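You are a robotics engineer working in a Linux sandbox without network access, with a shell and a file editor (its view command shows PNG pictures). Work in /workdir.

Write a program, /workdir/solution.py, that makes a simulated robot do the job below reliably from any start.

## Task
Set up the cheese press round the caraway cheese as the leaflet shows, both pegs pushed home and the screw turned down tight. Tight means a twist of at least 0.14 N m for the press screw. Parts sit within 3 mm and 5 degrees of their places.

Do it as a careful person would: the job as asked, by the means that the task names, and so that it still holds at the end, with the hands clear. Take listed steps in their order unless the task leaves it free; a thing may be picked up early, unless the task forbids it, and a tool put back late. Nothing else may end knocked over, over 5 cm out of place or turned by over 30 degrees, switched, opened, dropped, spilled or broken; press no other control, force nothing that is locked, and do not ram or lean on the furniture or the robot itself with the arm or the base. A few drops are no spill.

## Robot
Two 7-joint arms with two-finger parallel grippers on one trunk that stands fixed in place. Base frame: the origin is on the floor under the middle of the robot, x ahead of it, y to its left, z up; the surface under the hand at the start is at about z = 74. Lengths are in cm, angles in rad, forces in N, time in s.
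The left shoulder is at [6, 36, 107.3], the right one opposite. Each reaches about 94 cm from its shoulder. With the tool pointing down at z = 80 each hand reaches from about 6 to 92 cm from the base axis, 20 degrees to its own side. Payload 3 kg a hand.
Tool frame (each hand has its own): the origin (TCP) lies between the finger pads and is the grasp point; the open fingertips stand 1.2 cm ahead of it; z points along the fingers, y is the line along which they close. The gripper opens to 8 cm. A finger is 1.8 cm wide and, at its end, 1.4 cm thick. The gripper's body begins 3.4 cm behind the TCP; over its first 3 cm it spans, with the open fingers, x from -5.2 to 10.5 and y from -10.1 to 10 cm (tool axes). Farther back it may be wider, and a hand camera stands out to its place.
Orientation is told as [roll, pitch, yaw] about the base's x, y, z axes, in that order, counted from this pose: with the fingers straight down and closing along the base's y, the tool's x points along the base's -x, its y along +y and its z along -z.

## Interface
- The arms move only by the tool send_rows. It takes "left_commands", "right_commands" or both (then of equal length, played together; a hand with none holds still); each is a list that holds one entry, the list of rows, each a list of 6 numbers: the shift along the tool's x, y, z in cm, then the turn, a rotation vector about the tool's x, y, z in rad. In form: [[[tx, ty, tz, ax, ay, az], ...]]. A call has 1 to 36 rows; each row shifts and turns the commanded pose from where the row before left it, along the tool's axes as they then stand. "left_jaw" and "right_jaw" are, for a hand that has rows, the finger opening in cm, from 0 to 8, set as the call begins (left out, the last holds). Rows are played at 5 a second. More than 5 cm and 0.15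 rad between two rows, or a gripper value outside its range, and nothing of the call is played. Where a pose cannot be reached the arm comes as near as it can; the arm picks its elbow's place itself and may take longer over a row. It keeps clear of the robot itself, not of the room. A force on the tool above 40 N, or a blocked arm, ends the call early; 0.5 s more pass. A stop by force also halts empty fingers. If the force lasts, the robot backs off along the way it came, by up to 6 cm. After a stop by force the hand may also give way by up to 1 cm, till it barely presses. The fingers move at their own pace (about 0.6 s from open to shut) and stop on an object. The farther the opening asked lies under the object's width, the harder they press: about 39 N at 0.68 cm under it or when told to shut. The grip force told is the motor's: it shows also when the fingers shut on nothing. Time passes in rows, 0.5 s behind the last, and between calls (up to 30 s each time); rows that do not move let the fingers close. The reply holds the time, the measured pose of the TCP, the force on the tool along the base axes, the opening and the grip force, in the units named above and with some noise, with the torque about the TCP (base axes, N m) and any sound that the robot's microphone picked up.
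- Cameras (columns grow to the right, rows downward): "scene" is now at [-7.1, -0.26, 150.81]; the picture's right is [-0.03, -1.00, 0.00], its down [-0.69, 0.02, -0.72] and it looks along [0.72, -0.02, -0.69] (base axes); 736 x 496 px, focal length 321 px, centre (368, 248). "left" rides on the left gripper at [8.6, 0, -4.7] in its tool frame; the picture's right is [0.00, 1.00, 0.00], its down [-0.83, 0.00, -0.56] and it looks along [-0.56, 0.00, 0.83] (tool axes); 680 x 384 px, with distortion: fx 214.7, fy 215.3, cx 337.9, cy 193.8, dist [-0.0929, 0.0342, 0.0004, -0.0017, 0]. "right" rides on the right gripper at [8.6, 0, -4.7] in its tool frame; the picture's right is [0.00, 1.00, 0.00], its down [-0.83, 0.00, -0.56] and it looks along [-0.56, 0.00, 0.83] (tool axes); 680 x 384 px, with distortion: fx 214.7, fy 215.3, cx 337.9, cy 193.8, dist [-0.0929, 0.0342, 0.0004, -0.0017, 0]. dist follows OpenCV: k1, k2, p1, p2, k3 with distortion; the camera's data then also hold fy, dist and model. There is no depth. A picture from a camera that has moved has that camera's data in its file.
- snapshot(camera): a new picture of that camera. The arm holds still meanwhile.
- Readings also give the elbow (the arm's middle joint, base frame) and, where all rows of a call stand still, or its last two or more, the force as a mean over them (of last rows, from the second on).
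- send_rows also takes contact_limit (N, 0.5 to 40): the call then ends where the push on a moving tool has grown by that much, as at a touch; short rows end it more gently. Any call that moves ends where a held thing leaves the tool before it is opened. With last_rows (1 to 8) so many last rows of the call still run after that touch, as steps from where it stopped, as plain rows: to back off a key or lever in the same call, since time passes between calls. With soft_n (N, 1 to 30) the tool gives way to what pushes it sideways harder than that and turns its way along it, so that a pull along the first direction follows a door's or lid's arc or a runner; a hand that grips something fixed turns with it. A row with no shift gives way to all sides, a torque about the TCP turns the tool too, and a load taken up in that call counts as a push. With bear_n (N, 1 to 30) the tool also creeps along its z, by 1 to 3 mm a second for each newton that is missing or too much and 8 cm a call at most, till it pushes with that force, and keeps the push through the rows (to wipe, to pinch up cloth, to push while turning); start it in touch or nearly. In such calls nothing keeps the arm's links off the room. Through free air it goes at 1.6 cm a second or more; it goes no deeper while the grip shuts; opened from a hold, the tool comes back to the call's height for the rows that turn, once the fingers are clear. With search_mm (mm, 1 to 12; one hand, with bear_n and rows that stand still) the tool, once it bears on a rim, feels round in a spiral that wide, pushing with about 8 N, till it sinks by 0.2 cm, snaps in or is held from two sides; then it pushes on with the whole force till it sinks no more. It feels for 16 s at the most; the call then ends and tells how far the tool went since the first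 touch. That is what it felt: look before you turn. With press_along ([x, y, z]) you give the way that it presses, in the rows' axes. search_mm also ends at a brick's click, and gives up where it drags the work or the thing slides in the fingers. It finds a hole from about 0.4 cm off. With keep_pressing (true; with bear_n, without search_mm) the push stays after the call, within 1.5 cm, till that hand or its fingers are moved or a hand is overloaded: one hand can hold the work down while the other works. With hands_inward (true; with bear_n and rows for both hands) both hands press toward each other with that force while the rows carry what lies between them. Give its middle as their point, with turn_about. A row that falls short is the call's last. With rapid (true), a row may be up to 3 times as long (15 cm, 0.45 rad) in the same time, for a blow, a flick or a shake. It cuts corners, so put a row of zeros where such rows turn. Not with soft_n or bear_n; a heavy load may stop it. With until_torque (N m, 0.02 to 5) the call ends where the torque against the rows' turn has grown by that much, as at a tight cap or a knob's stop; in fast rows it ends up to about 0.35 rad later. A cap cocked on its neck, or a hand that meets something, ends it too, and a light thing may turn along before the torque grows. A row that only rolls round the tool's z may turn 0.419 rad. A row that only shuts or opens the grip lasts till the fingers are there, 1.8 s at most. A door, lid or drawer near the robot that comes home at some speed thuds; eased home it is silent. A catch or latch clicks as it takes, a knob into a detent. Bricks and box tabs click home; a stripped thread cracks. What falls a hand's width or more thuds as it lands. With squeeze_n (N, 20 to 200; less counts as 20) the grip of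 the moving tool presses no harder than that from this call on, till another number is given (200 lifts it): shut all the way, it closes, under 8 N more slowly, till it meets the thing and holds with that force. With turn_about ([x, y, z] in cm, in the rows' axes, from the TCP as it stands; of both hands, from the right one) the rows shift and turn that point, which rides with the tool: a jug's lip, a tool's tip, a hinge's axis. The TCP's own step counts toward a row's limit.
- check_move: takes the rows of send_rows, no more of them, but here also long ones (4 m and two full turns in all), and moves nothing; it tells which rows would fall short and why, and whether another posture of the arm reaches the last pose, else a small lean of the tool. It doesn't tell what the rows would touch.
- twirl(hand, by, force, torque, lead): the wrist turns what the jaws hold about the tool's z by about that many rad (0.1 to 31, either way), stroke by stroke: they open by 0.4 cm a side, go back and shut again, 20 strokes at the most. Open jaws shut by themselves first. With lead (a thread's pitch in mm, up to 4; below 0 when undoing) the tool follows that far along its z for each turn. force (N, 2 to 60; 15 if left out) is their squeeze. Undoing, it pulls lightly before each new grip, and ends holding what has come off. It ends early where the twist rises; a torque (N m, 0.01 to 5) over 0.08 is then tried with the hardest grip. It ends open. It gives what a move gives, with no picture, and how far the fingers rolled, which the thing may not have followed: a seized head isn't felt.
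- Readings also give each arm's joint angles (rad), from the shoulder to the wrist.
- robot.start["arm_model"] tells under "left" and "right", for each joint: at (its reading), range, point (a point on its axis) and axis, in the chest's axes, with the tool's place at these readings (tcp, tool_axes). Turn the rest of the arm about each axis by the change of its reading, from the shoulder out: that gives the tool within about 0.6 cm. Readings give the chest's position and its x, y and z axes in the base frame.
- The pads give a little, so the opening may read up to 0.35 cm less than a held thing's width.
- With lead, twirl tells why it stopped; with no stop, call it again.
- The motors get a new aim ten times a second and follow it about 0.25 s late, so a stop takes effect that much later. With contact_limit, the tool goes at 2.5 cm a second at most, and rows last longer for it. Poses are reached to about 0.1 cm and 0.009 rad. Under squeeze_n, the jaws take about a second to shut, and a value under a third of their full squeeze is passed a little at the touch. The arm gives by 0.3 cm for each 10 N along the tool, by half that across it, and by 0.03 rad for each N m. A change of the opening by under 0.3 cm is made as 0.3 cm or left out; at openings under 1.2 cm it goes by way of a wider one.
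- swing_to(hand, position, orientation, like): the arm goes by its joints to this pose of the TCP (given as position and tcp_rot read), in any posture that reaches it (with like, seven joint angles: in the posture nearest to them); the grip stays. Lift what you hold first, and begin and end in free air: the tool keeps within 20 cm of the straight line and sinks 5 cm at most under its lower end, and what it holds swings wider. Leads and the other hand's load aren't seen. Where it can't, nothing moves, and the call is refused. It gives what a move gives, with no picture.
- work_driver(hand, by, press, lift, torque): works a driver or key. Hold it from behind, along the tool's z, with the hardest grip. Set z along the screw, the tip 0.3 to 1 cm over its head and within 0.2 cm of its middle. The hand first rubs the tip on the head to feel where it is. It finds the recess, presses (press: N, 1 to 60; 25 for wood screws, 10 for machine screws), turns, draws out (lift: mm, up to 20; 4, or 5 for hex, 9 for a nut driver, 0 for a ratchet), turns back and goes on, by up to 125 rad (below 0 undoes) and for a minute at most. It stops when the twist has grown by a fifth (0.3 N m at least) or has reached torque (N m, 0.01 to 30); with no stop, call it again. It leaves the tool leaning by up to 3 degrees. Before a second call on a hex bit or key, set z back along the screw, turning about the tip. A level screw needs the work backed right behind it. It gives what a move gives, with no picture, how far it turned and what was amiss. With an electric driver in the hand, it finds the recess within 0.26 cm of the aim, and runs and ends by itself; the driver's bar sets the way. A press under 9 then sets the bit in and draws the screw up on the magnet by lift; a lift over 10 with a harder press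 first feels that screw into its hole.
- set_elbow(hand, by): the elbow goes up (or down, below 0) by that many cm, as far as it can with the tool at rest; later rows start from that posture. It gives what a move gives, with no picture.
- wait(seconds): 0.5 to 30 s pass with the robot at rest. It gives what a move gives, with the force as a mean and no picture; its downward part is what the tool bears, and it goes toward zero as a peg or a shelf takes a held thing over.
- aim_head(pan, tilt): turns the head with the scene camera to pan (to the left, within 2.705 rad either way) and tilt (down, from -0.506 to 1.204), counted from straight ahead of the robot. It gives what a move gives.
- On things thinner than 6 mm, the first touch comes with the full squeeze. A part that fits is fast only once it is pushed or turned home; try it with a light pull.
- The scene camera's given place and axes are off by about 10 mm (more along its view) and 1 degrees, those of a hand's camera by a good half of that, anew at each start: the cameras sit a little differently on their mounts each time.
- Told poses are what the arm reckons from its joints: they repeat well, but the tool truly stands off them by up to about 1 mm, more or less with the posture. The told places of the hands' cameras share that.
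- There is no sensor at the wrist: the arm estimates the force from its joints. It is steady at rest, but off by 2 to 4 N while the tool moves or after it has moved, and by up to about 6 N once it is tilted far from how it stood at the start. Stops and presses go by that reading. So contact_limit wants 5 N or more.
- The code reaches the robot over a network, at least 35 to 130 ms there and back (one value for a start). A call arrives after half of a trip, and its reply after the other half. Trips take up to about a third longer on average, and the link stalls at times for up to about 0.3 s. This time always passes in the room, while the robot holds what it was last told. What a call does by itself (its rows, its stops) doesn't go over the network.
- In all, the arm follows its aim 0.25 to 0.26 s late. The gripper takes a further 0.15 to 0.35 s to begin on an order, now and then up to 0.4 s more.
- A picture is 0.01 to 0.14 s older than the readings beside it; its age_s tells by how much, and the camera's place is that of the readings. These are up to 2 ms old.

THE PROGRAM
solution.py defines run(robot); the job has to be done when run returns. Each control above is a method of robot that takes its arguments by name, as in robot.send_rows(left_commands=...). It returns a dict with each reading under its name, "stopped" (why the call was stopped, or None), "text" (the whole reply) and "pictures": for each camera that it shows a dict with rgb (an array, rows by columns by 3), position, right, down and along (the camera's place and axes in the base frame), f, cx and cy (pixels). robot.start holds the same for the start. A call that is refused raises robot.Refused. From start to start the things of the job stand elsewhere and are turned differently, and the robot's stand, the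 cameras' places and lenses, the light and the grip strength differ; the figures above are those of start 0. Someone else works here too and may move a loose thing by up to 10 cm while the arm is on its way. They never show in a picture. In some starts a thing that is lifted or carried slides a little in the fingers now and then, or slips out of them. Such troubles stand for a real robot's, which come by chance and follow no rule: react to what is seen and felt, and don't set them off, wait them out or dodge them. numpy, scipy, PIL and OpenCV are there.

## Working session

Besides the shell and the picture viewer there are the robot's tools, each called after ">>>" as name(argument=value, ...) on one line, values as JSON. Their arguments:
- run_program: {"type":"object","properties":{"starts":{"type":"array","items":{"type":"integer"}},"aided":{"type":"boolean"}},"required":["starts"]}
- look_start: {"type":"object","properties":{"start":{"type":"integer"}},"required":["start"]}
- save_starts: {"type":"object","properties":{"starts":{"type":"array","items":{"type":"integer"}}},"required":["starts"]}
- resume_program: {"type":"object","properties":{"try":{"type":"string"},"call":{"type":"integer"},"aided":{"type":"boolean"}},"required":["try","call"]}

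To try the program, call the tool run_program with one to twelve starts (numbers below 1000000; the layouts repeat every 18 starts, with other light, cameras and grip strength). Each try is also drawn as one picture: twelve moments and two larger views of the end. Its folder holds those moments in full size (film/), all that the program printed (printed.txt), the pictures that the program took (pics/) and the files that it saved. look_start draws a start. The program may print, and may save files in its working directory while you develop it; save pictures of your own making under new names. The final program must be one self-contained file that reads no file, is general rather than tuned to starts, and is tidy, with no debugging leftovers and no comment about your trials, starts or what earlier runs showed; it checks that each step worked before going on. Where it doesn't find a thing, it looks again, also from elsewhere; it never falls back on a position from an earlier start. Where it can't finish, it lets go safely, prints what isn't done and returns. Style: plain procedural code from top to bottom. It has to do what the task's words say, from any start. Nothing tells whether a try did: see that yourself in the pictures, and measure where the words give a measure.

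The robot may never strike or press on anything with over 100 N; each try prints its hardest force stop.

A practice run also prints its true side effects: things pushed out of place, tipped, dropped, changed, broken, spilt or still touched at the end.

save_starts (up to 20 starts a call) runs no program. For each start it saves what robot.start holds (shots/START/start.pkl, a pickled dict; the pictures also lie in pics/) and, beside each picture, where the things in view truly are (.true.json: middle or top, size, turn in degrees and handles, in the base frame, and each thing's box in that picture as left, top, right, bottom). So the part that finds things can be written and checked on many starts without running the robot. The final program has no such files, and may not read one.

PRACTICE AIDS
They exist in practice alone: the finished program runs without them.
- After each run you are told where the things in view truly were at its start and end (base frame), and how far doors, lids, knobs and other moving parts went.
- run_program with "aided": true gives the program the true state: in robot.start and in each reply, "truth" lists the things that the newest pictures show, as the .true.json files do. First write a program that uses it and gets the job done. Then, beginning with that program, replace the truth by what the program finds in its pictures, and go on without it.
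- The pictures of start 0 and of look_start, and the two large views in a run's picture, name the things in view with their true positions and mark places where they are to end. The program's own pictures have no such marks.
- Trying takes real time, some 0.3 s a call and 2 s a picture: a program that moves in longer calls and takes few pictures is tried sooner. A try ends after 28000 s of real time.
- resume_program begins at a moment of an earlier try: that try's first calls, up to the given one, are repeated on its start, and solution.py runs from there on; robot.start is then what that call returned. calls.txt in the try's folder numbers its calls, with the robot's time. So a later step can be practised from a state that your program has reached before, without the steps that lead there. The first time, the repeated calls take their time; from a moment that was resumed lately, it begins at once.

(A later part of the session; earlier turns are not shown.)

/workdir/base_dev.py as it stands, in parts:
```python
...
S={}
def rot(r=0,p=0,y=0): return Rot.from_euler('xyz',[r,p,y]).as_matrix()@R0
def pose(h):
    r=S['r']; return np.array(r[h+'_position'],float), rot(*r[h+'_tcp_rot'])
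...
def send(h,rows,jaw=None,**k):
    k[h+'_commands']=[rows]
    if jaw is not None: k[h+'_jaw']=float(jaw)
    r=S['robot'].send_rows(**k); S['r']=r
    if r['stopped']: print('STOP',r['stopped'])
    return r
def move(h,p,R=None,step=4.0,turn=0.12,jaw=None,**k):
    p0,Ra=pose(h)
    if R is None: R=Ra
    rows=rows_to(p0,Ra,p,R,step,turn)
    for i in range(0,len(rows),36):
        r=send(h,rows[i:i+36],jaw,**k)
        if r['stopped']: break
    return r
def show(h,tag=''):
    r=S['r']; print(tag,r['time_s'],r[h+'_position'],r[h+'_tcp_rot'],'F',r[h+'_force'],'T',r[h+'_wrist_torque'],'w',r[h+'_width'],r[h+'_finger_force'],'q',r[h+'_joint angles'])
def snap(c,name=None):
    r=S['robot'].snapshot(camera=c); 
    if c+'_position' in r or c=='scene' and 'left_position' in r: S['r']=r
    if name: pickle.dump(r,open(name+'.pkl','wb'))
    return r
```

View /workdir/v/a.png

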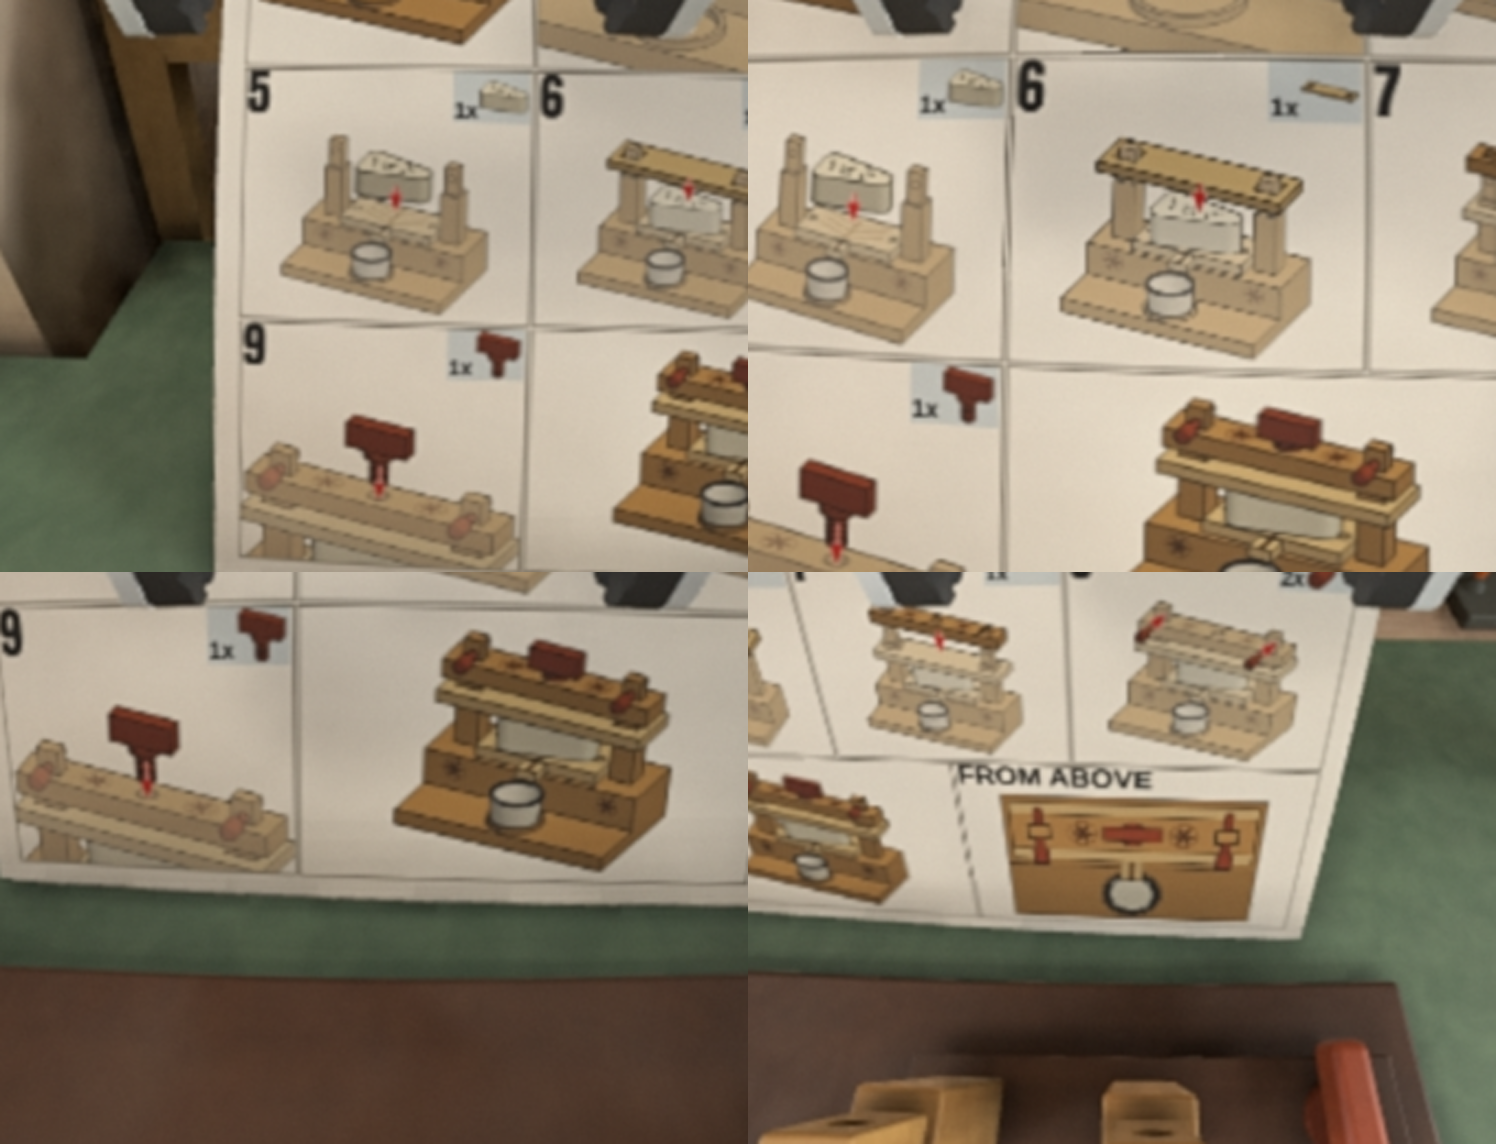

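View /workdir/v/b.png

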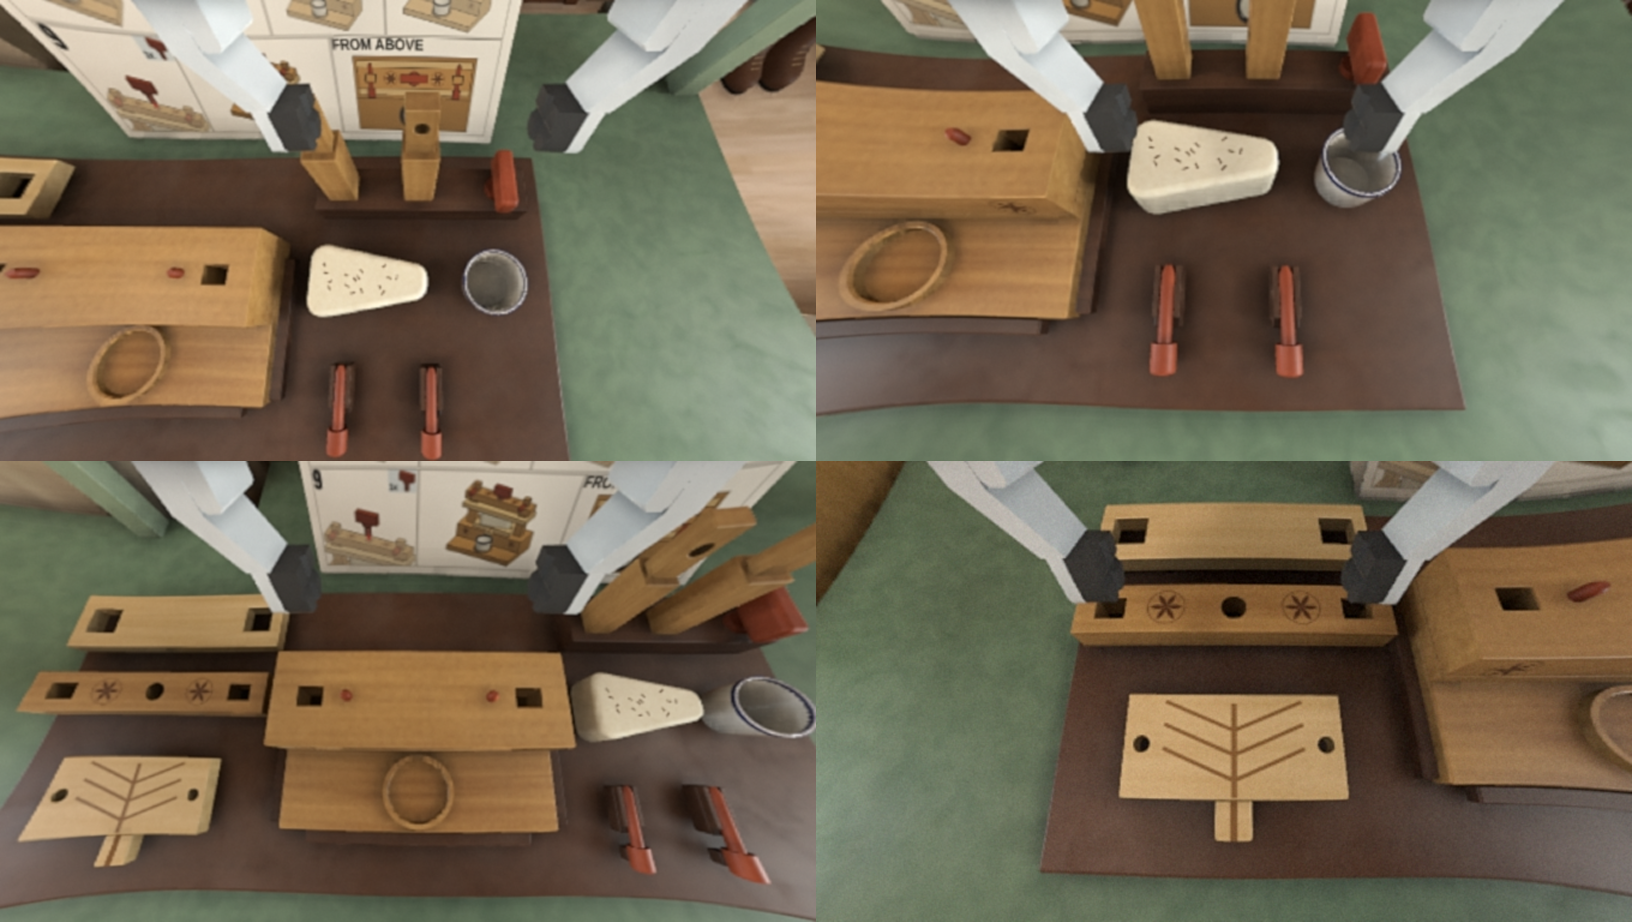

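```bash
cd /workdir; python3 - <<'E'
import pickle,numpy as np
from scipy.spatial.transform import Rotation as Rot
for s in range(18):
    st=pickle.load(open(f'shots/{s}/start.pkl','rb'))
    o=[]
    for c in ('left','right'):
        p=st['pictures'][c]
        R=Rot.from_euler('xyz',st[c+'_tcp_rot']).as_matrix()@np.diag([-1,1,-1])
        o.append((p['f'],p['fy'],p['cx'],p['cy'],p['dist'][0],np.round(R.T@(p['position']-st[c+'_position']),2).tolist(),np.round(R.T@p['along'],3).tolist()))
    print(s,*o,st['pictures']['scene']['f'])
E
cat base_dev.py > solution.py; cat >> solution.py <<'E'
def look(h,target,dist,tilt,az,name):
    """camera at dist from target, view tilted from vertical by tilt (forward +), azimuth az"""
    R=rot(0,0.6-tilt,az)
    along=R@np.array([-0.5623,0,0.8269])
    p=np.array(target)-dist*along-R@np.array([8.6,0,-4.7])
    move(h,p,R); send(h,[[0]*6]); show(h,name); snap(h,name)
def run(robot):
    S['robot']=robot; S['r']=robot.start
    r=move('left',[50,45,105],rot())
    i=0
    for t,d,tilt,az in [((65,1,81),20,0.2,0),((65,1,81),15,0.5,0),((65,1,81),15,0.9,0),((65,-4,81),14,0.5,0),((65,6,81),14,0.5,0),((62,1,80),20,0.6,0.7),((62,1,80),20,0.6,-0.5),((58,1,77),15,0.3,0),((58,1,77),16,0.9,0),
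        ((62,-19,78),22,0.4,0),((65,-18,78),15,0.3,0),((65,-18,78),15,0.8,0),((56,-19.5,77),13,0.3,0),((56,-19.5,77),14,0.7,0.9),((56,-19.5,77),14,0.8,1.5),((65,-28,78),14,0.3,0),((65,-28,77),14,0.9,0),
        ((73,-19,85),16,1.0,0),((73,-19,85),16,1.3,0),((73,-22,84),18,1.0,0.7),((73,-26,82),18,0.9,1.4),((73,-32,78),14,0.7,1.4)]:
        look('right',t,d,tilt,az,f'r{i}'); i+=1
    p,_=pose('right'); move('right',[p[0],p[1],100]); move('right',[50,-35,105],rot())
    i=0
    for t,d,tilt,az in [((65,24.5,77),25,0.3,0),((57,24.5,77),14,0.3,0),((57,24.5,77),15,0.9,0),((67,24.5,77),15,0.3,0),((67,24.5,77),16,0.9,0),((73,24.5,77),15,0.3,0),((73,29,77),15,0.7,-0.5),((66,30,77),16,1.0,-1.5),((57,28,77),16,1.0,-1.5),((65,6,81),17,0.6,-0.7),((65,6,81),17,0.5,0)]:
        look('left',t,d,tilt,az,f'l{i}'); i+=1
    p,_=pose('left'); move('left',[p[0],p[1],100]); move('left',[45,25,100],rot(0,0,0))
    # each hand looks at the other
    move('right',[45,-12,105],rot(0,0,0))
    look('left',(42,-12,110),30,1.5,-1.57,'g0')
    move('right',[45,-12,105],rot(0,0,1.57)); snap('left','g1')
    move('right',[45,-12,105],rot(0,0,1.57),jaw=2); send('right',[[0]*6]*4); snap('left','g2'); snap('right','g2r')
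    move('right',[45,-12,105],rot(0,0,0)); snap('left','g3')
    snap('scene','g4')
E
```

```text
0 (214.7, 215.3, 337.9, 193.8, np.float64(-0.0929), [8.62, 0.04, -4.67], [-0.563, -0.002, 0.826]) (214.7, 215.3, 337.9, 193.8, np.float64(-0.0929), [8.53, 0.08, -4.8], [-0.563, -0.002, 0.826]) 320.8
1 (214.7, 215.3, 337.9, 193.8, np.float64(-0.0929), [8.56, 0.04, -4.72], [-0.562, 0.002, 0.827]) (214.7, 215.3, 337.9, 193.8, np.float64(-0.0929), [8.5, 0.01, -4.82], [-0.563, 0.002, 0.826]) 317.5
2 (214.7, 215.3, 337.9, 193.8, np.float64(-0.0929), [8.53, -0.01, -4.68], [-0.562, -0.001, 0.827]) (214.7, 215.3, 337.9, 193.8, np.float64(-0.0929), [8.59, -0.09, -4.84], [-0.561, -0.001, 0.828]) 294.7
3 (214.7, 215.3, 337.9, 193.8, np.float64(-0.0929), [8.62, 0.06, -4.7], [-0.562, -0.003, 0.827]) (214.7, 215.3, 337.9, 193.8, np.float64(-0.0929), [8.53, 0.07, -4.87], [-0.563, -0.002, 0.827]) 363.9
4 (214.7, 215.3, 337.9, 193.8, np.float64(-0.0929), [8.62, -0.04, -4.68], [-0.563, -0.001, 0.827]) (214.7, 215.3, 337.9, 193.8, np.float64(-0.0929), [8.62, 0.07, -4.84], [-0.561, 0.0, 0.828]) 296.4
5 (214.7, 215.3, 337.9, 193.8, np.float64(-0.0929), [8.59, 0.01, -4.71], [-0.563, 0.001, 0.827]) (214.7, 215.3, 337.9, 193.8, np.float64(-0.0929), [8.48, 0.08, -4.83], [-0.563, 0.001, 0.827]) 288.9
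6 (214.7, 215.3, 337.9, 193.8, np.float64(-0.0929), [8.57, -0.03, -4.69], [-0.562, 0.002, 0.827]) (214.7, 215.3, 337.9, 193.8, np.float64(-0.0929), [8.65, -0.02, -4.79], [-0.563, 0.002, 0.826]) 279.5
7 (214.7, 215.3, 337.9, 193.8, np.float64(-0.0929), [8.57, 0.02, -4.7], [-0.562, -0.001, 0.828]) (214.7, 215.3, 337.9, 193.8, np.float64(-0.0929), [8.48, 0.01, -4.81], [-0.561, -0.001, 0.828]) 343.1
8 (214.7, 215.3, 337.9, 193.8, np.float64(-0.0929), [8.6, -0.0, -4.7], [-0.56, 0.0, 0.828]) (214.7, 215.3, 337.9, 193.8, np.float64(-0.0929), [8.66, 0.06, -4.82], [-0.561, 0.001, 0.828]) 307.2
9 (214.7, 215.3, 337.9, 193.8, np.float64(-0.0929), [8.58, -0.0, -4.67], [-0.563, 0.001, 0.827]) (214.7, 215.3, 337.9, 193.8, np.float64(-0.0929), [8.45, -0.01, -4.83], [-0.562, -0.0, 0.827]) 381.3
10 (214.7, 215.3, 337.9, 193.8, np.float64(-0.0929), [8.6, -0.02, -4.67], [-0.561, 0.0, 0.828]) (214.7, 215.3, 337.9, 193.8, np.float64(-0.0929), [8.68, 0.06, -4.86], [-0.562, 0.0, 0.827]) 280.8
11 (214.7, 215.3, 337.9, 193.8, np.float64(-0.0929), [8.6, -0.05, -4.67], [-0.562, 0.002, 0.827]) (214.7, 215.3, 337.9, 193.8, np.float64(-0.0929), [8.67, 0.09, -4.85], [-0.561, 0.003, 0.828]) 281.1
12 (214.7, 215.3, 337.9, 193.8, np.float64(-0.0929), [8.54, -0.03, -4.71], [-0.56, -0.001, 0.828]) (214.7, 215.3, 337.9, 193.8, np.float64(-0.0929), [8.65, -0.02, -4.82], [-0.561, -0.001, 0.828]) 305.4
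13 (214.7, 215.3, 337.9, 193.8, np.float64(-0.0929), [8.6, 0.02, -4.7], [-0.562, 0.001, 0.828]) (214.7, 215.3, 337.9, 193.8, np.float64(-0.0929), [8.44, 0.05, -4.79], [-0.562, 0.001, 0.827]) 368.2
14 (214.7, 215.3, 337.9, 193.8, np.float64(-0.0929), [8.64, -0.03, -4.69], [-0.561, -0.0, 0.828]) (214.7, 215.3, 337.9, 193.8, np.float64(-0.0929), [8.62, 0.06, -4.83], [-0.561, -0.0, 0.828]) 338.5
15 (214.7, 215.3, 337.9, 193.8, np.float64(-0.0929), [8.58, -0.02, -4.68], [-0.562, 0.001, 0.827]) (214.7, 215.3, 337.9, 193.8, np.float64(-0.0929), [8.68, -0.03, -4.8], [-0.563, 0.0, 0.826]) 325.6
16 (214.7, 215.3, 337.9, 193.8, np.float64(-0.0929), [8.61, -0.01, -4.69], [-0.562, -0.0, 0.827]) (214.7, 215.3, 337.9, 193.8, np.float64(-0.0929), [8.64, 0.09, -4.83], [-0.562, 0.0, 0.827]) 292.8
17 (214.7, 215.3, 337.9, 193.8, np.float64(-0.0929), [8.56, -0.03, -4.72], [-0.561, -0.001, 0.828]) (214.7, 215.3, 337.9, 193.8, np.float64(-0.0929), [8.59, -0.09, -4.83], [-0.561, -0.001, 0.828]) 335.4
```

>>> run_program(starts=[12], aided=true)

```text
start 12: the program ran to its end; ended at 118 s after 117 calls; force stops 0; side effects: none; picture: runs/005_start12/film.png
truly, at the start (base frame, cm): whey cup middle [65.0, -28.0, 76.7], turned -90.0 degrees; drain board middle [56.4, 24.5, 76.6], turned -90.0 degrees; press post middle [73.0, -15.5, 81.7], turned -90.0 degrees; press post middle [73.0, -22.0, 81.7], turned -90.0 degrees; caraway cheese middle [65.0, -18.0, 76.9], turned -90.0 degrees; pressing board middle [73.5, 24.5, 76.6], turned -90.0 degrees; press crossbar middle [66.0, 24.5, 76.9], turned -90.0 degrees; press peg middle [55.5, -16.0, 76.8], turned -90.0 degrees; press peg middle [55.5, -23.0, 76.8], turned -90.0 degrees; press screw middle [73.0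, -29.0, 77.8], turned 0.0 degrees; cheese press base middle [61.9, 1.0, 78.2], turned -90.0 degrees; dark work board middle [64.0, 1.0, 75.9], turned -90.0 degrees; cheese press leaflet middle [90.3, -9.1, 87.3], turned -92.0 degrees
truly, at the end (base frame, cm): whey cup middle [65.0, -28.0, 76.7], turned -90.0 degrees; drain board middle [56.4, 24.5, 76.6], turned -90.0 degrees; press post middle [73.0, -15.5, 81.7], turned -90.0 degrees; press post middle [73.0, -22.0, 81.7], turned -90.0 degrees; caraway cheese middle [65.0, -18.0, 76.9], turned -90.0 degrees; pressing board middle [73.5, 24.5, 76.6], turned -90.0 degrees; press crossbar middle [66.0, 24.5, 76.9], turned -90.0 degrees; press peg middle [55.5, -16.0, 76.8], turned -90.0 degrees; press peg middle [55.5, -23.0, 76.8], turned -90.0 degrees; press screw middle [73.0, -29.0, 77.8], turned 0.0 degrees; cheese press base middle [61.9, 1.0, 78.2], turned -90.0 degrees; dark work board middle [64.0, 1.0, 75.9], turned -90.0 degrees
truly, parts that move: work kitchen light switch turns from 0 (shut) to 14 (open) degrees: 14 at the start, 14 to 14 on the way, 14 at the end; hall light switch turns from 0 (shut) to 14 (open) degrees: 14 at the start, 14 to 14 on the way, 14 at the end; shoe brush drawer slides from 0 (shut) to 192 (open) mm: 0 at the start, 0 to 0 on the way, 0 at the end
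1.23] [-0.004, -0.702, 0.0] F [-0.4, 1.2, -0.8] T [-0.03, -0.28, 0.33] w 7.99 0.1 q [0.948, 0.511, -0.749, 2.274, -0.44, -0.216, 0.848]
r19 57.1 [68.85, -25.46, 92.83] [0.002, -0.405, 0.698] F [0.2, 1.4, -1.3] T [-0.08, -0.18, 0.26] w 7.99 0.1 q [-0.754, 0.545, 0.892, 2.117, -0.443, 0.37, -0.314]
r20 59.9 [72.22, -30.37, 91.25] [0.003, -0.299, 1.403] F [1.1, 1.1, -0.8] T [-0.28, -0.06, 0.31] w 7.99 0.0 q [-0.833, 0.829, 1.005, 1.784, -0.508, 0.852, -1.091]
r21 61.8 [72.98, -31.92, 84.96] [-0.005, -0.1, 1.403] F [0.3, 0.7, -1.1] T [-0.2, -0.12, 0.4] w 7.99 0.0 q [-0.651, 0.857, 0.81, 1.712, -0.66, 0.853, -0.991]
l0 69.1 [64.46, 24.52, 93.85] [0.002, 0.297, 0.0] F [1.0, 1.8, 0.2] T [-0.21, -0.11, -0.06] w 7.99 0.0 q [0.178, 0.452, 0.002, 1.749, 0.052, 1.234, 0.154]
l1 71.2 [59.7, 24.5, 83.36] [0.002, 0.304, 0.0] F [1.2, 1.7, 0.3] T [-0.13, 0.01, 0.03] w 7.99 0.1 q [0.185, 0.504, 0.012, 1.976, 0.063, 0.96, 0.152]
l2 73.9 [54.92, 24.55, 84.45] [-0.007, -0.295, 0.002] F [0.5, -1.0, 1.6] T [0.13, -0.22, -0.12] w 7.99 0.0 q [0.421, 0.265, -0.204, 2.56, -0.195, 0.033, 0.426]
l3 76.6 [69.38, 24.44, 84.32] [0.002, 0.292, 0.0] F [0.7, 2.3, 0.0] T [-0.12, 0.0, -0.02] w 7.99 0.1 q [0.145, 0.733, 0.03, 1.543, 0.03, 1.154, 0.154]
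l4 79.1 [64.2, 24.54, 85.11] [-0.001, -0.295, 0.005] F [0.9, 0.7, 1.1] T [0.03, -0.04, -0.19] w 7.99 0.1 q [0.278, 0.414, -0.089, 2.257, -0.126, 0.185, 0.328]
l5 81.7 [75.39, 24.46, 84.3] [0.004, 0.3, 0.0] F [-0.4, 2.0, 0.4] T [-0.22, -0.24, -0.25] w 7.99 0.0 q [0.133, 0.96, 0.033, 1.134, 0.014, 1.346, 0.15]
l6 84.6 [72.49, 29.25, 84.62] [0.0, -0.103, -0.501] F [-1.0, 0.2, 1.4] T [0.04, -0.13, -0.14] w 7.99 0.0 q [-0.021, 0.62, 0.124, 1.822, -0.054, 0.611, -0.38]
l7 87.9 [65.68, 33.72, 84.73] [0.002, -0.398, -1.498] F [0.7, -0.3, 0.9] T [0.21, 0.05, -0.09] w 7.99 0.0 q [-0.656, 0.59, 0.639, 2.054, 0.105, 0.606, -1.686]
l8 90.4 [56.71, 31.72, 84.73] [-0.003, -0.398, -1.496] F [0.9, -0.3, 1.4] T [0.19, -0.09, -0.08] w 7.99 0.1 q [-0.799, 0.412, 0.787, 2.379, 0.244, 0.473, -1.772]
l9 93.6 [64.17, 6.6, 90.53] [-0.005, 0.0, -0.703] F [-0.3, 0.6, 0.9] T [-0.07, -0.07, -0.18] w 7.99 0.0 q [0.194, 0.524, 0.302, 1.805, -0.194, 0.843, -0.117]
l10 96.3 [65.02, 5.97, 90.4] [0.004, 0.096, -0.005] F [-0.3, 0.7, 0.2] T [-0.25, -0.07, -0.14] w 7.99 0.0 q [0.298, 0.583, 0.19, 1.67, -0.079, 0.984, 0.504]
g0 107.4 [41.9, 8.89, 116.02] [0.002, -0.903, -1.573] F [4.1, -1.7, 2.6] T [0.54, 0.11, -0.65] w 7.99 0.2 q [1.011, -0.621, -0.508, 2.578, 0.719, 0.756, -1.504]
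```

```bash
cd /workdir; cat > dv.py <<'E'
import cv2,pickle,numpy as np,glob
from scipy.spatial.transform import Rotation as Rot
def LD(run,n): return pickle.load(open(glob.glob(f'runs/{run:03d}_*')[0]+f'/{n}.pkl','rb'))
def PIC(r): return list(r['pictures'].values())[0]
def IM(r,flip=True):
    im=PIC(r)['rgb'][:,:,::-1]
    return np.ascontiguousarray(im[::-1,::-1] if flip else im)
def U(im,s): return cv2.resize(im,None,fx=s,fy=s,interpolation=cv2.INTER_CUBIC)
def grid(a,n,name='v/a.png'):
    h=max(i.shape[0] for i in a); w=max(i.shape[1] for i in a)
    a=[cv2.copyMakeBorder(i,0,h-i.shape[0],0,w-i.shape[1],cv2.BORDER_CONSTANT) for i in a]
    while len(a)%n: a.append(np.zeros_like(a[0]))
    cv2.imwrite(name,np.vstack([np.hstack(a[i:i+n]) for i in range(0,len(a),n)]))
def lab(im,t):
    im=im.copy(); cv2.putText(im,str(t),(3,14),0,0.5,(0,0,0),3); cv2.putText(im,str(t),(3,14),0,0.5,(0,255,255),1); return im
E
python3 - <<'E'
from dv import *
grid([U(IM(LD(5,n)),1.15) for n in ('g0','g1','g2','g2r')],2)
for n in ['r%d'%i for i in range(0,22,2)]+['l%d'%i for i in range(0,11,2)]:
    r=LD(5,n); c='left' if n[0]=='l' else 'right'; p=r['pictures'][c]
    R=Rot.from_euler('xyz',r[c+'_tcp_rot']).as_matrix()@np.diag([-1,1,-1])
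    print(n,np.round(R.T@(p['position']-r[c+'_position']),3).tolist(),np.round(R.T@p['along'],4).tolist(),np.round(R.T@p['right'],4).tolist(),p['age_s'])
E
```

```text
Traceback (most recent call last):
  File "<stdin>", line 5, in <module>
KeyError: 'right_tcp_rot'
```

View /workdir/v/a.png

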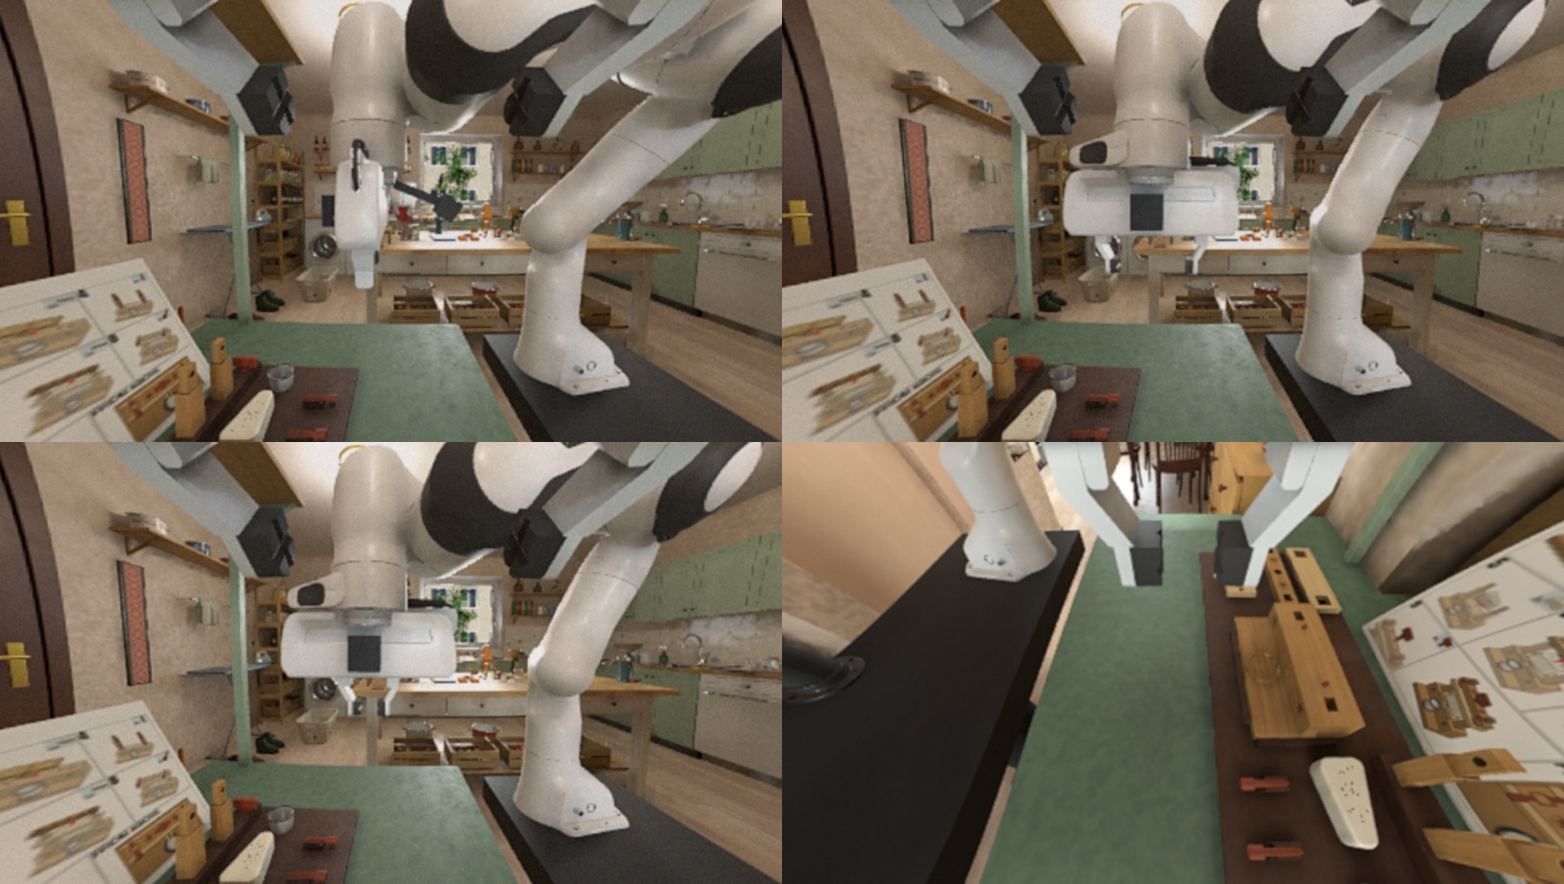

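```bash
cd /workdir; python3 - <<'E'
from dv import *
grid([U(IM(LD(5,n))[90:270,230:430],3.8) for n in ('g0','g1')],2)
print(LD(5,'g0').keys(), PIC(LD(5,'g0')))
E
grep -n "^r[0-9]\|STOP" runs/005_start12/printed.txt | cut -c1-200
```

```text
dict_keys(['stopped', 'text', 'taken', 'truth', 'pictures']) {'position': array([ 41.92,  17.91, 112.21]), 'right': array([ 1.e+00,  3.e-04, -4.e-04]), 'down': array([ 4.000e-04, -7.040e-02,  9.975e-01]), 'along': array([ 3.000e-04, -9.975e-01, -7.040e-02]), 'f': 214.7, 'cx': 337.9, 'cy': 193.8, 'fy': 215.3, 'dist': array([-0.0929,  0.0342,  0.0004, -0.0017,  0.    ]), 'model': 'radial', 'age_s': 0.096, 'rgb': array([[[ 99,  79,  60],
        [ 87,  70,  55],
        [ 77,  62,  49],
        ...,
        [184, 170, 155],
        [184, 173, 155],
        [183, 171, 153]],

       [[115,  92,  69],
        [105,  86,  67],
        [ 96,  78,  62],
        ...,
        [182, 170, 154],
        [183, 170, 154],
        [183, 170, 154]],

       [[120,  97,  71],
        [117,  95,  74],
        [116,  95,  75],
        ...,
        [184, 171, 155],
        [183, 171, 156],
        [183, 169, 156]],

       ...,

       [[205, 194, 178],
        [207, 194, 182],
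        [209, 196, 184],
        ...,
        [ 81,  59,  49],
        [ 83,  61,  50],
        [ 80,  60,  48]],

       [[204, 195, 180],
        [204, 193, 179],
        [205, 195, 182],
        ...,
        [ 77,  55,  44],
        [ 79,  58,  45],
        [ 77,  56,  42]],

       [[209, 201, 186],
        [204, 194, 180],
        [202, 193, 180],
        ...,
        [ 78,  56,  46],
        [ 76,  55,  45],
        [ 76,  52,  41]]], shape=(384, 680, 3), dtype=uint8)}
1:r0 5.6 [67.15, 1.02, 92.98] [-0.003, 0.402, 0.0] F [-0.4, -0.2, -2.1] T [-0.11, -0.11, 0.09] w 7.99 0.1 q [0.396, 1.011, 0.197, 0.836, 0.03, 1.655, 0.527]
2:r1 7.8 [65.95, 1.0, 88.66] [0.005, 0.101, 0.002] F [0.9, 0.4, -0.1] T [-0.06, -0.16, 0.27] w 7.99 0.0 q [0.421, 0.738, 0.155, 1.452, -0.056, 1.044, 0.569]
3:r2 10.1 [62.9, 1.02, 88.36] [-0.001, -0.302, 0.0] F [1.5, -0.2, -2.0] T [-0.08, -0.27, 0.37] w 7.99 0.0 q [0.609, 0.538, -0.023, 1.895, -0.342, 0.482, 0.878]
4:r3 12.6 [66.38, -3.98, 87.8] [0.002, 0.1, -0.006] F [0.8, 1.1, -2.0] T [-0.3, -0.14, 0.09] w 7.99 0.0 q [0.361, 0.684, 0.143, 1.567, -0.051, 0.984, 0.51]
5:r4 14.7 [66.37, 6.0, 87.73] [-0.005, 0.1, 0.003] F [-0.2, 1.1, 0.0] T [-0.09, -0.2, 0.26] w 7.99 0.1 q [0.492, 0.867, 0.152, 1.246, -0.072, 1.121, 0.627]
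6:r5 17.4 [60.03, -0.68, 91.8] [0.002, 0.0, 0.703] F [1.2, 0.1, -1.0] T [-0.3, 0.0, 0.32] w 7.99 0.0 q [0.328, 0.482, 0.276, 1.829, -0.166, 0.853, -0.021]
7:r6 21.1 [59.61, 2.26, 91.85] [0.001, 0.001, -0.5] F [1.6, 1.0, -1.0] T [-0.16, 0.07, 0.16] w 7.99 0.0 q [0.548, 0.503, 0.08, 1.772, -0.047, 0.869, 1.148]
8:r7 23.8 [60.47, 1.0, 84.3] [0.004, 0.3, -0.001] F [0.5, 0.5, -0.7] T [-0.04, 0.09, 0.33] w 7.99 0.1 q [0.389, 0.768, 0.211, 1.51, 0.016, 1.127, 0.555]
9:r8 26.5 [55.11, 1.01, 85.01] [-0.005, -0.305, -0.002] F [0.4, -0.2, -1.3] T [0.07, -0.34, 0.14] w 7.99 0.2 q [0.735, 0.466, -0.093, 2.124, -0.45, 0.344, 1.068]
10:r9 29.2 [60.98, -19.02, 91.91] [0.0, 0.203, 0.006] F [-0.3, 0.7, -1.4] T [0.04, -0.23, 0.19] w 7.99 0.0 q [0.195, 0.368, 0.096, 1.948, 0.026, 1.023, 0.267]
11:r10 31.3 [67.5, -18.02, 85.35] [-0.002, 0.295, -0.002] F [-0.4, 1.3, -0.9] T [-0.19, -0.1, 0.23] w 7.99 0.0 q [0.195, 0.705, 0.086, 1.566, 0.023, 1.157, 0.258]
12:r11 33.9 [63.62, -17.97, 85.61] [0.0, -0.197, -0.005] F [1.0, 1.0, -2.5] T [-0.1, -0.12, 0.42] w 7.99 0.1 q [0.318, 0.429, -0.014, 2.155, -0.147, 0.374, 0.442]
13:r12 36.4 [59.07, -19.53, 82.39] [0.005, 0.3, 0.007] F [1.1, -0.2, -1.7] T [-0.07, 0.04, 0.14] w 7.99 0.0 q [0.182, 0.536, 0.101, 1.958, 0.04, 0.937, 0.243]
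14:r13 39.9 [55.98, -19.48, 83.95] [0.0, -0.096, 0.899] F [0.1, 1.1, -1.4] T [-0.13, -0.14, 0.31] w 7.99 0.1 q [0.024, 0.335, 0.269, 2.36, -0.086, 0.38, -0.546]
15:r14 42.6 [56.0, -20.19, 83.88] [0.002, -0.197, 1.496] F [0.9, 0.3, -0.3] T [0.16, -0.16, 0.31] w 7.99 0.1 q [-0.283, 0.379, 0.534, 2.356, 0.0, 0.398, -1.281]
16:r15 46.9 [67.7, -27.94, 84.35] [0.005, 0.3, 0.003] F [-0.6, 2.4, -0.1] T [-0.25, 0.02, 0.33] w 7.99 0.0 q [0.065, 0.674, 0.065, 1.648, 0.0, 1.117, 0.119]
17:r16 49.7 [63.76, -28.09, 83.74] [-0.002, -0.302, -0.002] F [1.9, -0.3, -1.1] T [-0.19, 0.03, 0.36] w 7.99 0.1 q [0.183, 0.428, -0.058, 2.293, -0.148, 0.124, 0.279]
18:r17 52.0 [69.25, -18.89, 92.71] [0.0, -0.398, 0.003] F [0.4, 1.2, -1.9] T [-0.33, -0.16, 0.38] w 7.99 0.0 q [0.386, 0.38, -0.127, 2.089, -0.201, 0.295, 0.456]
19:r18 54.1 [67.22, -19.04, 91.23] [-0.004, -0.702, 0.0] F [-0.4, 1.2, -0.8] T [-0.03, -0.28, 0.33] w 7.99 0.1 q [0.948, 0.511, -0.749, 2.274, -0.44, -0.216, 0.848]
20:r19 57.1 [68.85, -25.46, 92.83] [0.002, -0.405, 0.698] F [0.2, 1.4, -1.3] T [-0.08, -0.18, 0.26] w 7.99 0.1 q [-0.754, 0.545, 0.892, 2.117, -0.443, 0.37, -0.314]
21:r20 59.9 [72.22, -30.37, 91.25] [0.003, -0.299, 1.403] F [1.1, 1.1, -0.8] T [-0.28, -0.06, 0.31] w 7.99 0.0 q [-0.833, 0.829, 1.005, 1.784, -0.508, 0.852, -1.091]
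22:r21 61.8 [72.98, -31.92, 84.96] [-0.005, -0.1, 1.403] F [0.3, 0.7, -1.1] T [-0.2, -0.12, 0.4] w 7.99 0.0 q [-0.651, 0.857, 0.81, 1.712, -0.66, 0.853, -0.991]
```

View /workdir/v/a.png

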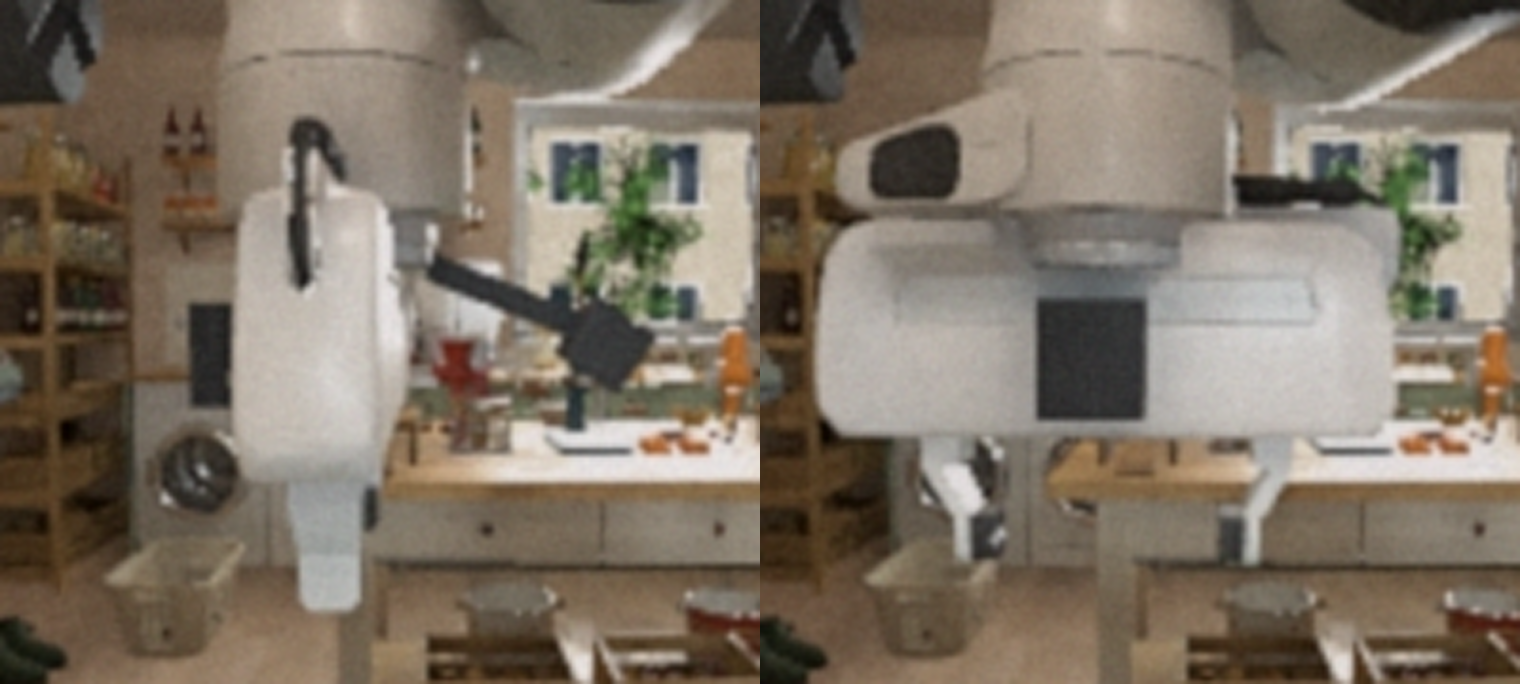

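```bash
cd /workdir; python3 - <<'E'
from dv import *
import re
for l in open('runs/005_start12/printed.txt'):
    m=re.match(r'([rl]\d+) [\d.]+ (\[.*?\]) (\[.*?\])',l)
    if not m: continue
    n=m[1]; p=PIC(LD(5,n)); P=eval(m[2]); R=Rot.from_euler('xyz',eval(m[3])).as_matrix()@np.diag([-1,1,-1])
    print(n,np.round(R.T@(p['position']-P),3).tolist(),np.round(R.T@p['along'],4).tolist(),np.round(R.T@p['right'],4).tolist(),p['age_s'])
grid([lab(U(IM(LD(5,n))[60:384,120:560],1.15),n) for n in ('r1','r2','r7','r13','r14','r16','r18','r19','r21')],3)
E
```

```text
r0 [8.684, -0.034, -4.784] [-0.5616, -0.0017, 0.8273] [0.0004, 1.0, 0.0024] 0.073
r1 [8.667, -0.03, -4.791] [-0.5606, -0.0007, 0.8281] [0.0009, 1.0, 0.0015] 0.091
r2 [8.635, -0.025, -4.827] [-0.5617, -0.0008, 0.8274] [0.0007, 1.0, 0.0014] 0.074
r3 [8.662, -0.049, -4.799] [-0.5612, -0.0007, 0.8277] [0.0022, 1.0, 0.0023] 0.078
r4 [8.661, -0.03, -4.789] [-0.5609, -0.0009, 0.8279] [0.0012, 1.0, 0.0018] 0.085
r5 [8.643, 0.02, -4.82] [-0.5609, 0.0009, 0.8278] [0.0016, 1.0, -0.0001] 0.078
r6 [8.594, -0.084, -4.811] [-0.5611, -0.0002, 0.8277] [0.0017, 1.0, 0.0014] 0.103
r7 [8.651, -0.018, -4.787] [-0.5612, -0.0024, 0.8276] [-0.0012, 1.0, 0.0022] 0.073
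r8 [8.607, -0.043, -4.796] [-0.5614, 0.0, 0.8276] [0.0015, 1.0, 0.0009] 0.09
r9 [8.668, -0.045, -4.811] [-0.5615, -0.0007, 0.8275] [-0.0006, 1.0, 0.0004] 0.083
r10 [8.685, -0.003, -4.781] [-0.5603, -0.0009, 0.8283] [-0.0002, 1.0, 0.001] 0.09
r11 [8.621, -0.047, -4.831] [-0.5607, -0.0007, 0.828] [0.0009, 1.0, 0.0015] 0.093
r12 [8.683, -0.038, -4.82] [-0.5611, -0.0005, 0.8278] [-0.0001, 1.0, 0.0005] 0.103
r13 [8.613, 0.034, -4.808] [-0.5611, 0.0009, 0.8278] [0.0008, 1.0, -0.0004] 0.082
r14 [8.582, 0.04, -4.813] [-0.562, 0.0006, 0.8271] [-0.0, 1.0, -0.0008] 0.075
r15 [8.68, -0.015, -4.778] [-0.5617, -0.0003, 0.8274] [0.0005, 1.0, 0.0008] 0.08
r16 [8.648, -0.019, -4.82] [-0.5612, 0.0007, 0.8278] [0.0018, 1.0, 0.0003] 0.093
r17 [8.618, -0.011, -4.838] [-0.561, -0.0006, 0.8277] [0.0009, 1.0, 0.0014] 0.096
r18 [8.559, -0.049, -4.855] [-0.5603, 0.002, 0.8283] [0.0018, 1.0, -0.0013] 0.1
r19 [8.626, 0.043, -4.819] [-0.5604, 0.001, 0.8283] [0.0015, 1.0, -0.0003] 0.076
r20 [8.586, 0.098, -4.833] [-0.5613, 0.0017, 0.8276] [-0.0002, 0.9999, -0.0021] 0.1
r21 [8.619, 0.024, -4.805] [-0.5606, 0.0015, 0.8281] [0.0014, 1.0, -0.0008] 0.074
l0 [8.557, -0.051, -4.723] [-0.5616, -0.0007, 0.8275] [-0.0002, 1.0, 0.0007] 0.106
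l1 [8.582, -0.041, -4.707] [-0.561, -0.0013, 0.8278] [-0.0001, 1.0, 0.0013] 0.103
l2 [8.566, -0.024, -4.693] [-0.5617, -0.0012, 0.8273] [0.0004, 1.0, 0.0016] 0.1
l3 [8.56, -0.021, -4.716] [-0.5613, -0.001, 0.8276] [0.0, 1.0, 0.0013] 0.109
l4 [8.595, -0.047, -4.702] [-0.5604, -0.0002, 0.8282] [0.0017, 1.0, 0.0014] 0.089
l5 [8.558, -0.031, -4.722] [-0.5603, -0.001, 0.8282] [0.0001, 1.0, 0.0014] 0.083
l6 [8.584, -0.051, -4.728] [-0.5611, -0.0001, 0.8278] [0.0016, 1.0, 0.0011] 0.079
l7 [8.541, 0.004, -4.676] [-0.5631, -0.0003, 0.8263] [0.0012, 0.9999, 0.0012] 0.101
l8 [8.552, 0.001, -4.702] [-0.5634, -0.0017, 0.8261] [0.0011, 0.9999, 0.0028] 0.098
l9 [8.557, -0.026, -4.68] [-0.5626, -0.0025, 0.8267] [-0.0001, 1.0, 0.0031] 0.091
l10 [8.571, -0.022, -4.71] [-0.5612, -0.0015, 0.8276] [0.0009, 1.0, 0.0025] 0.107
```

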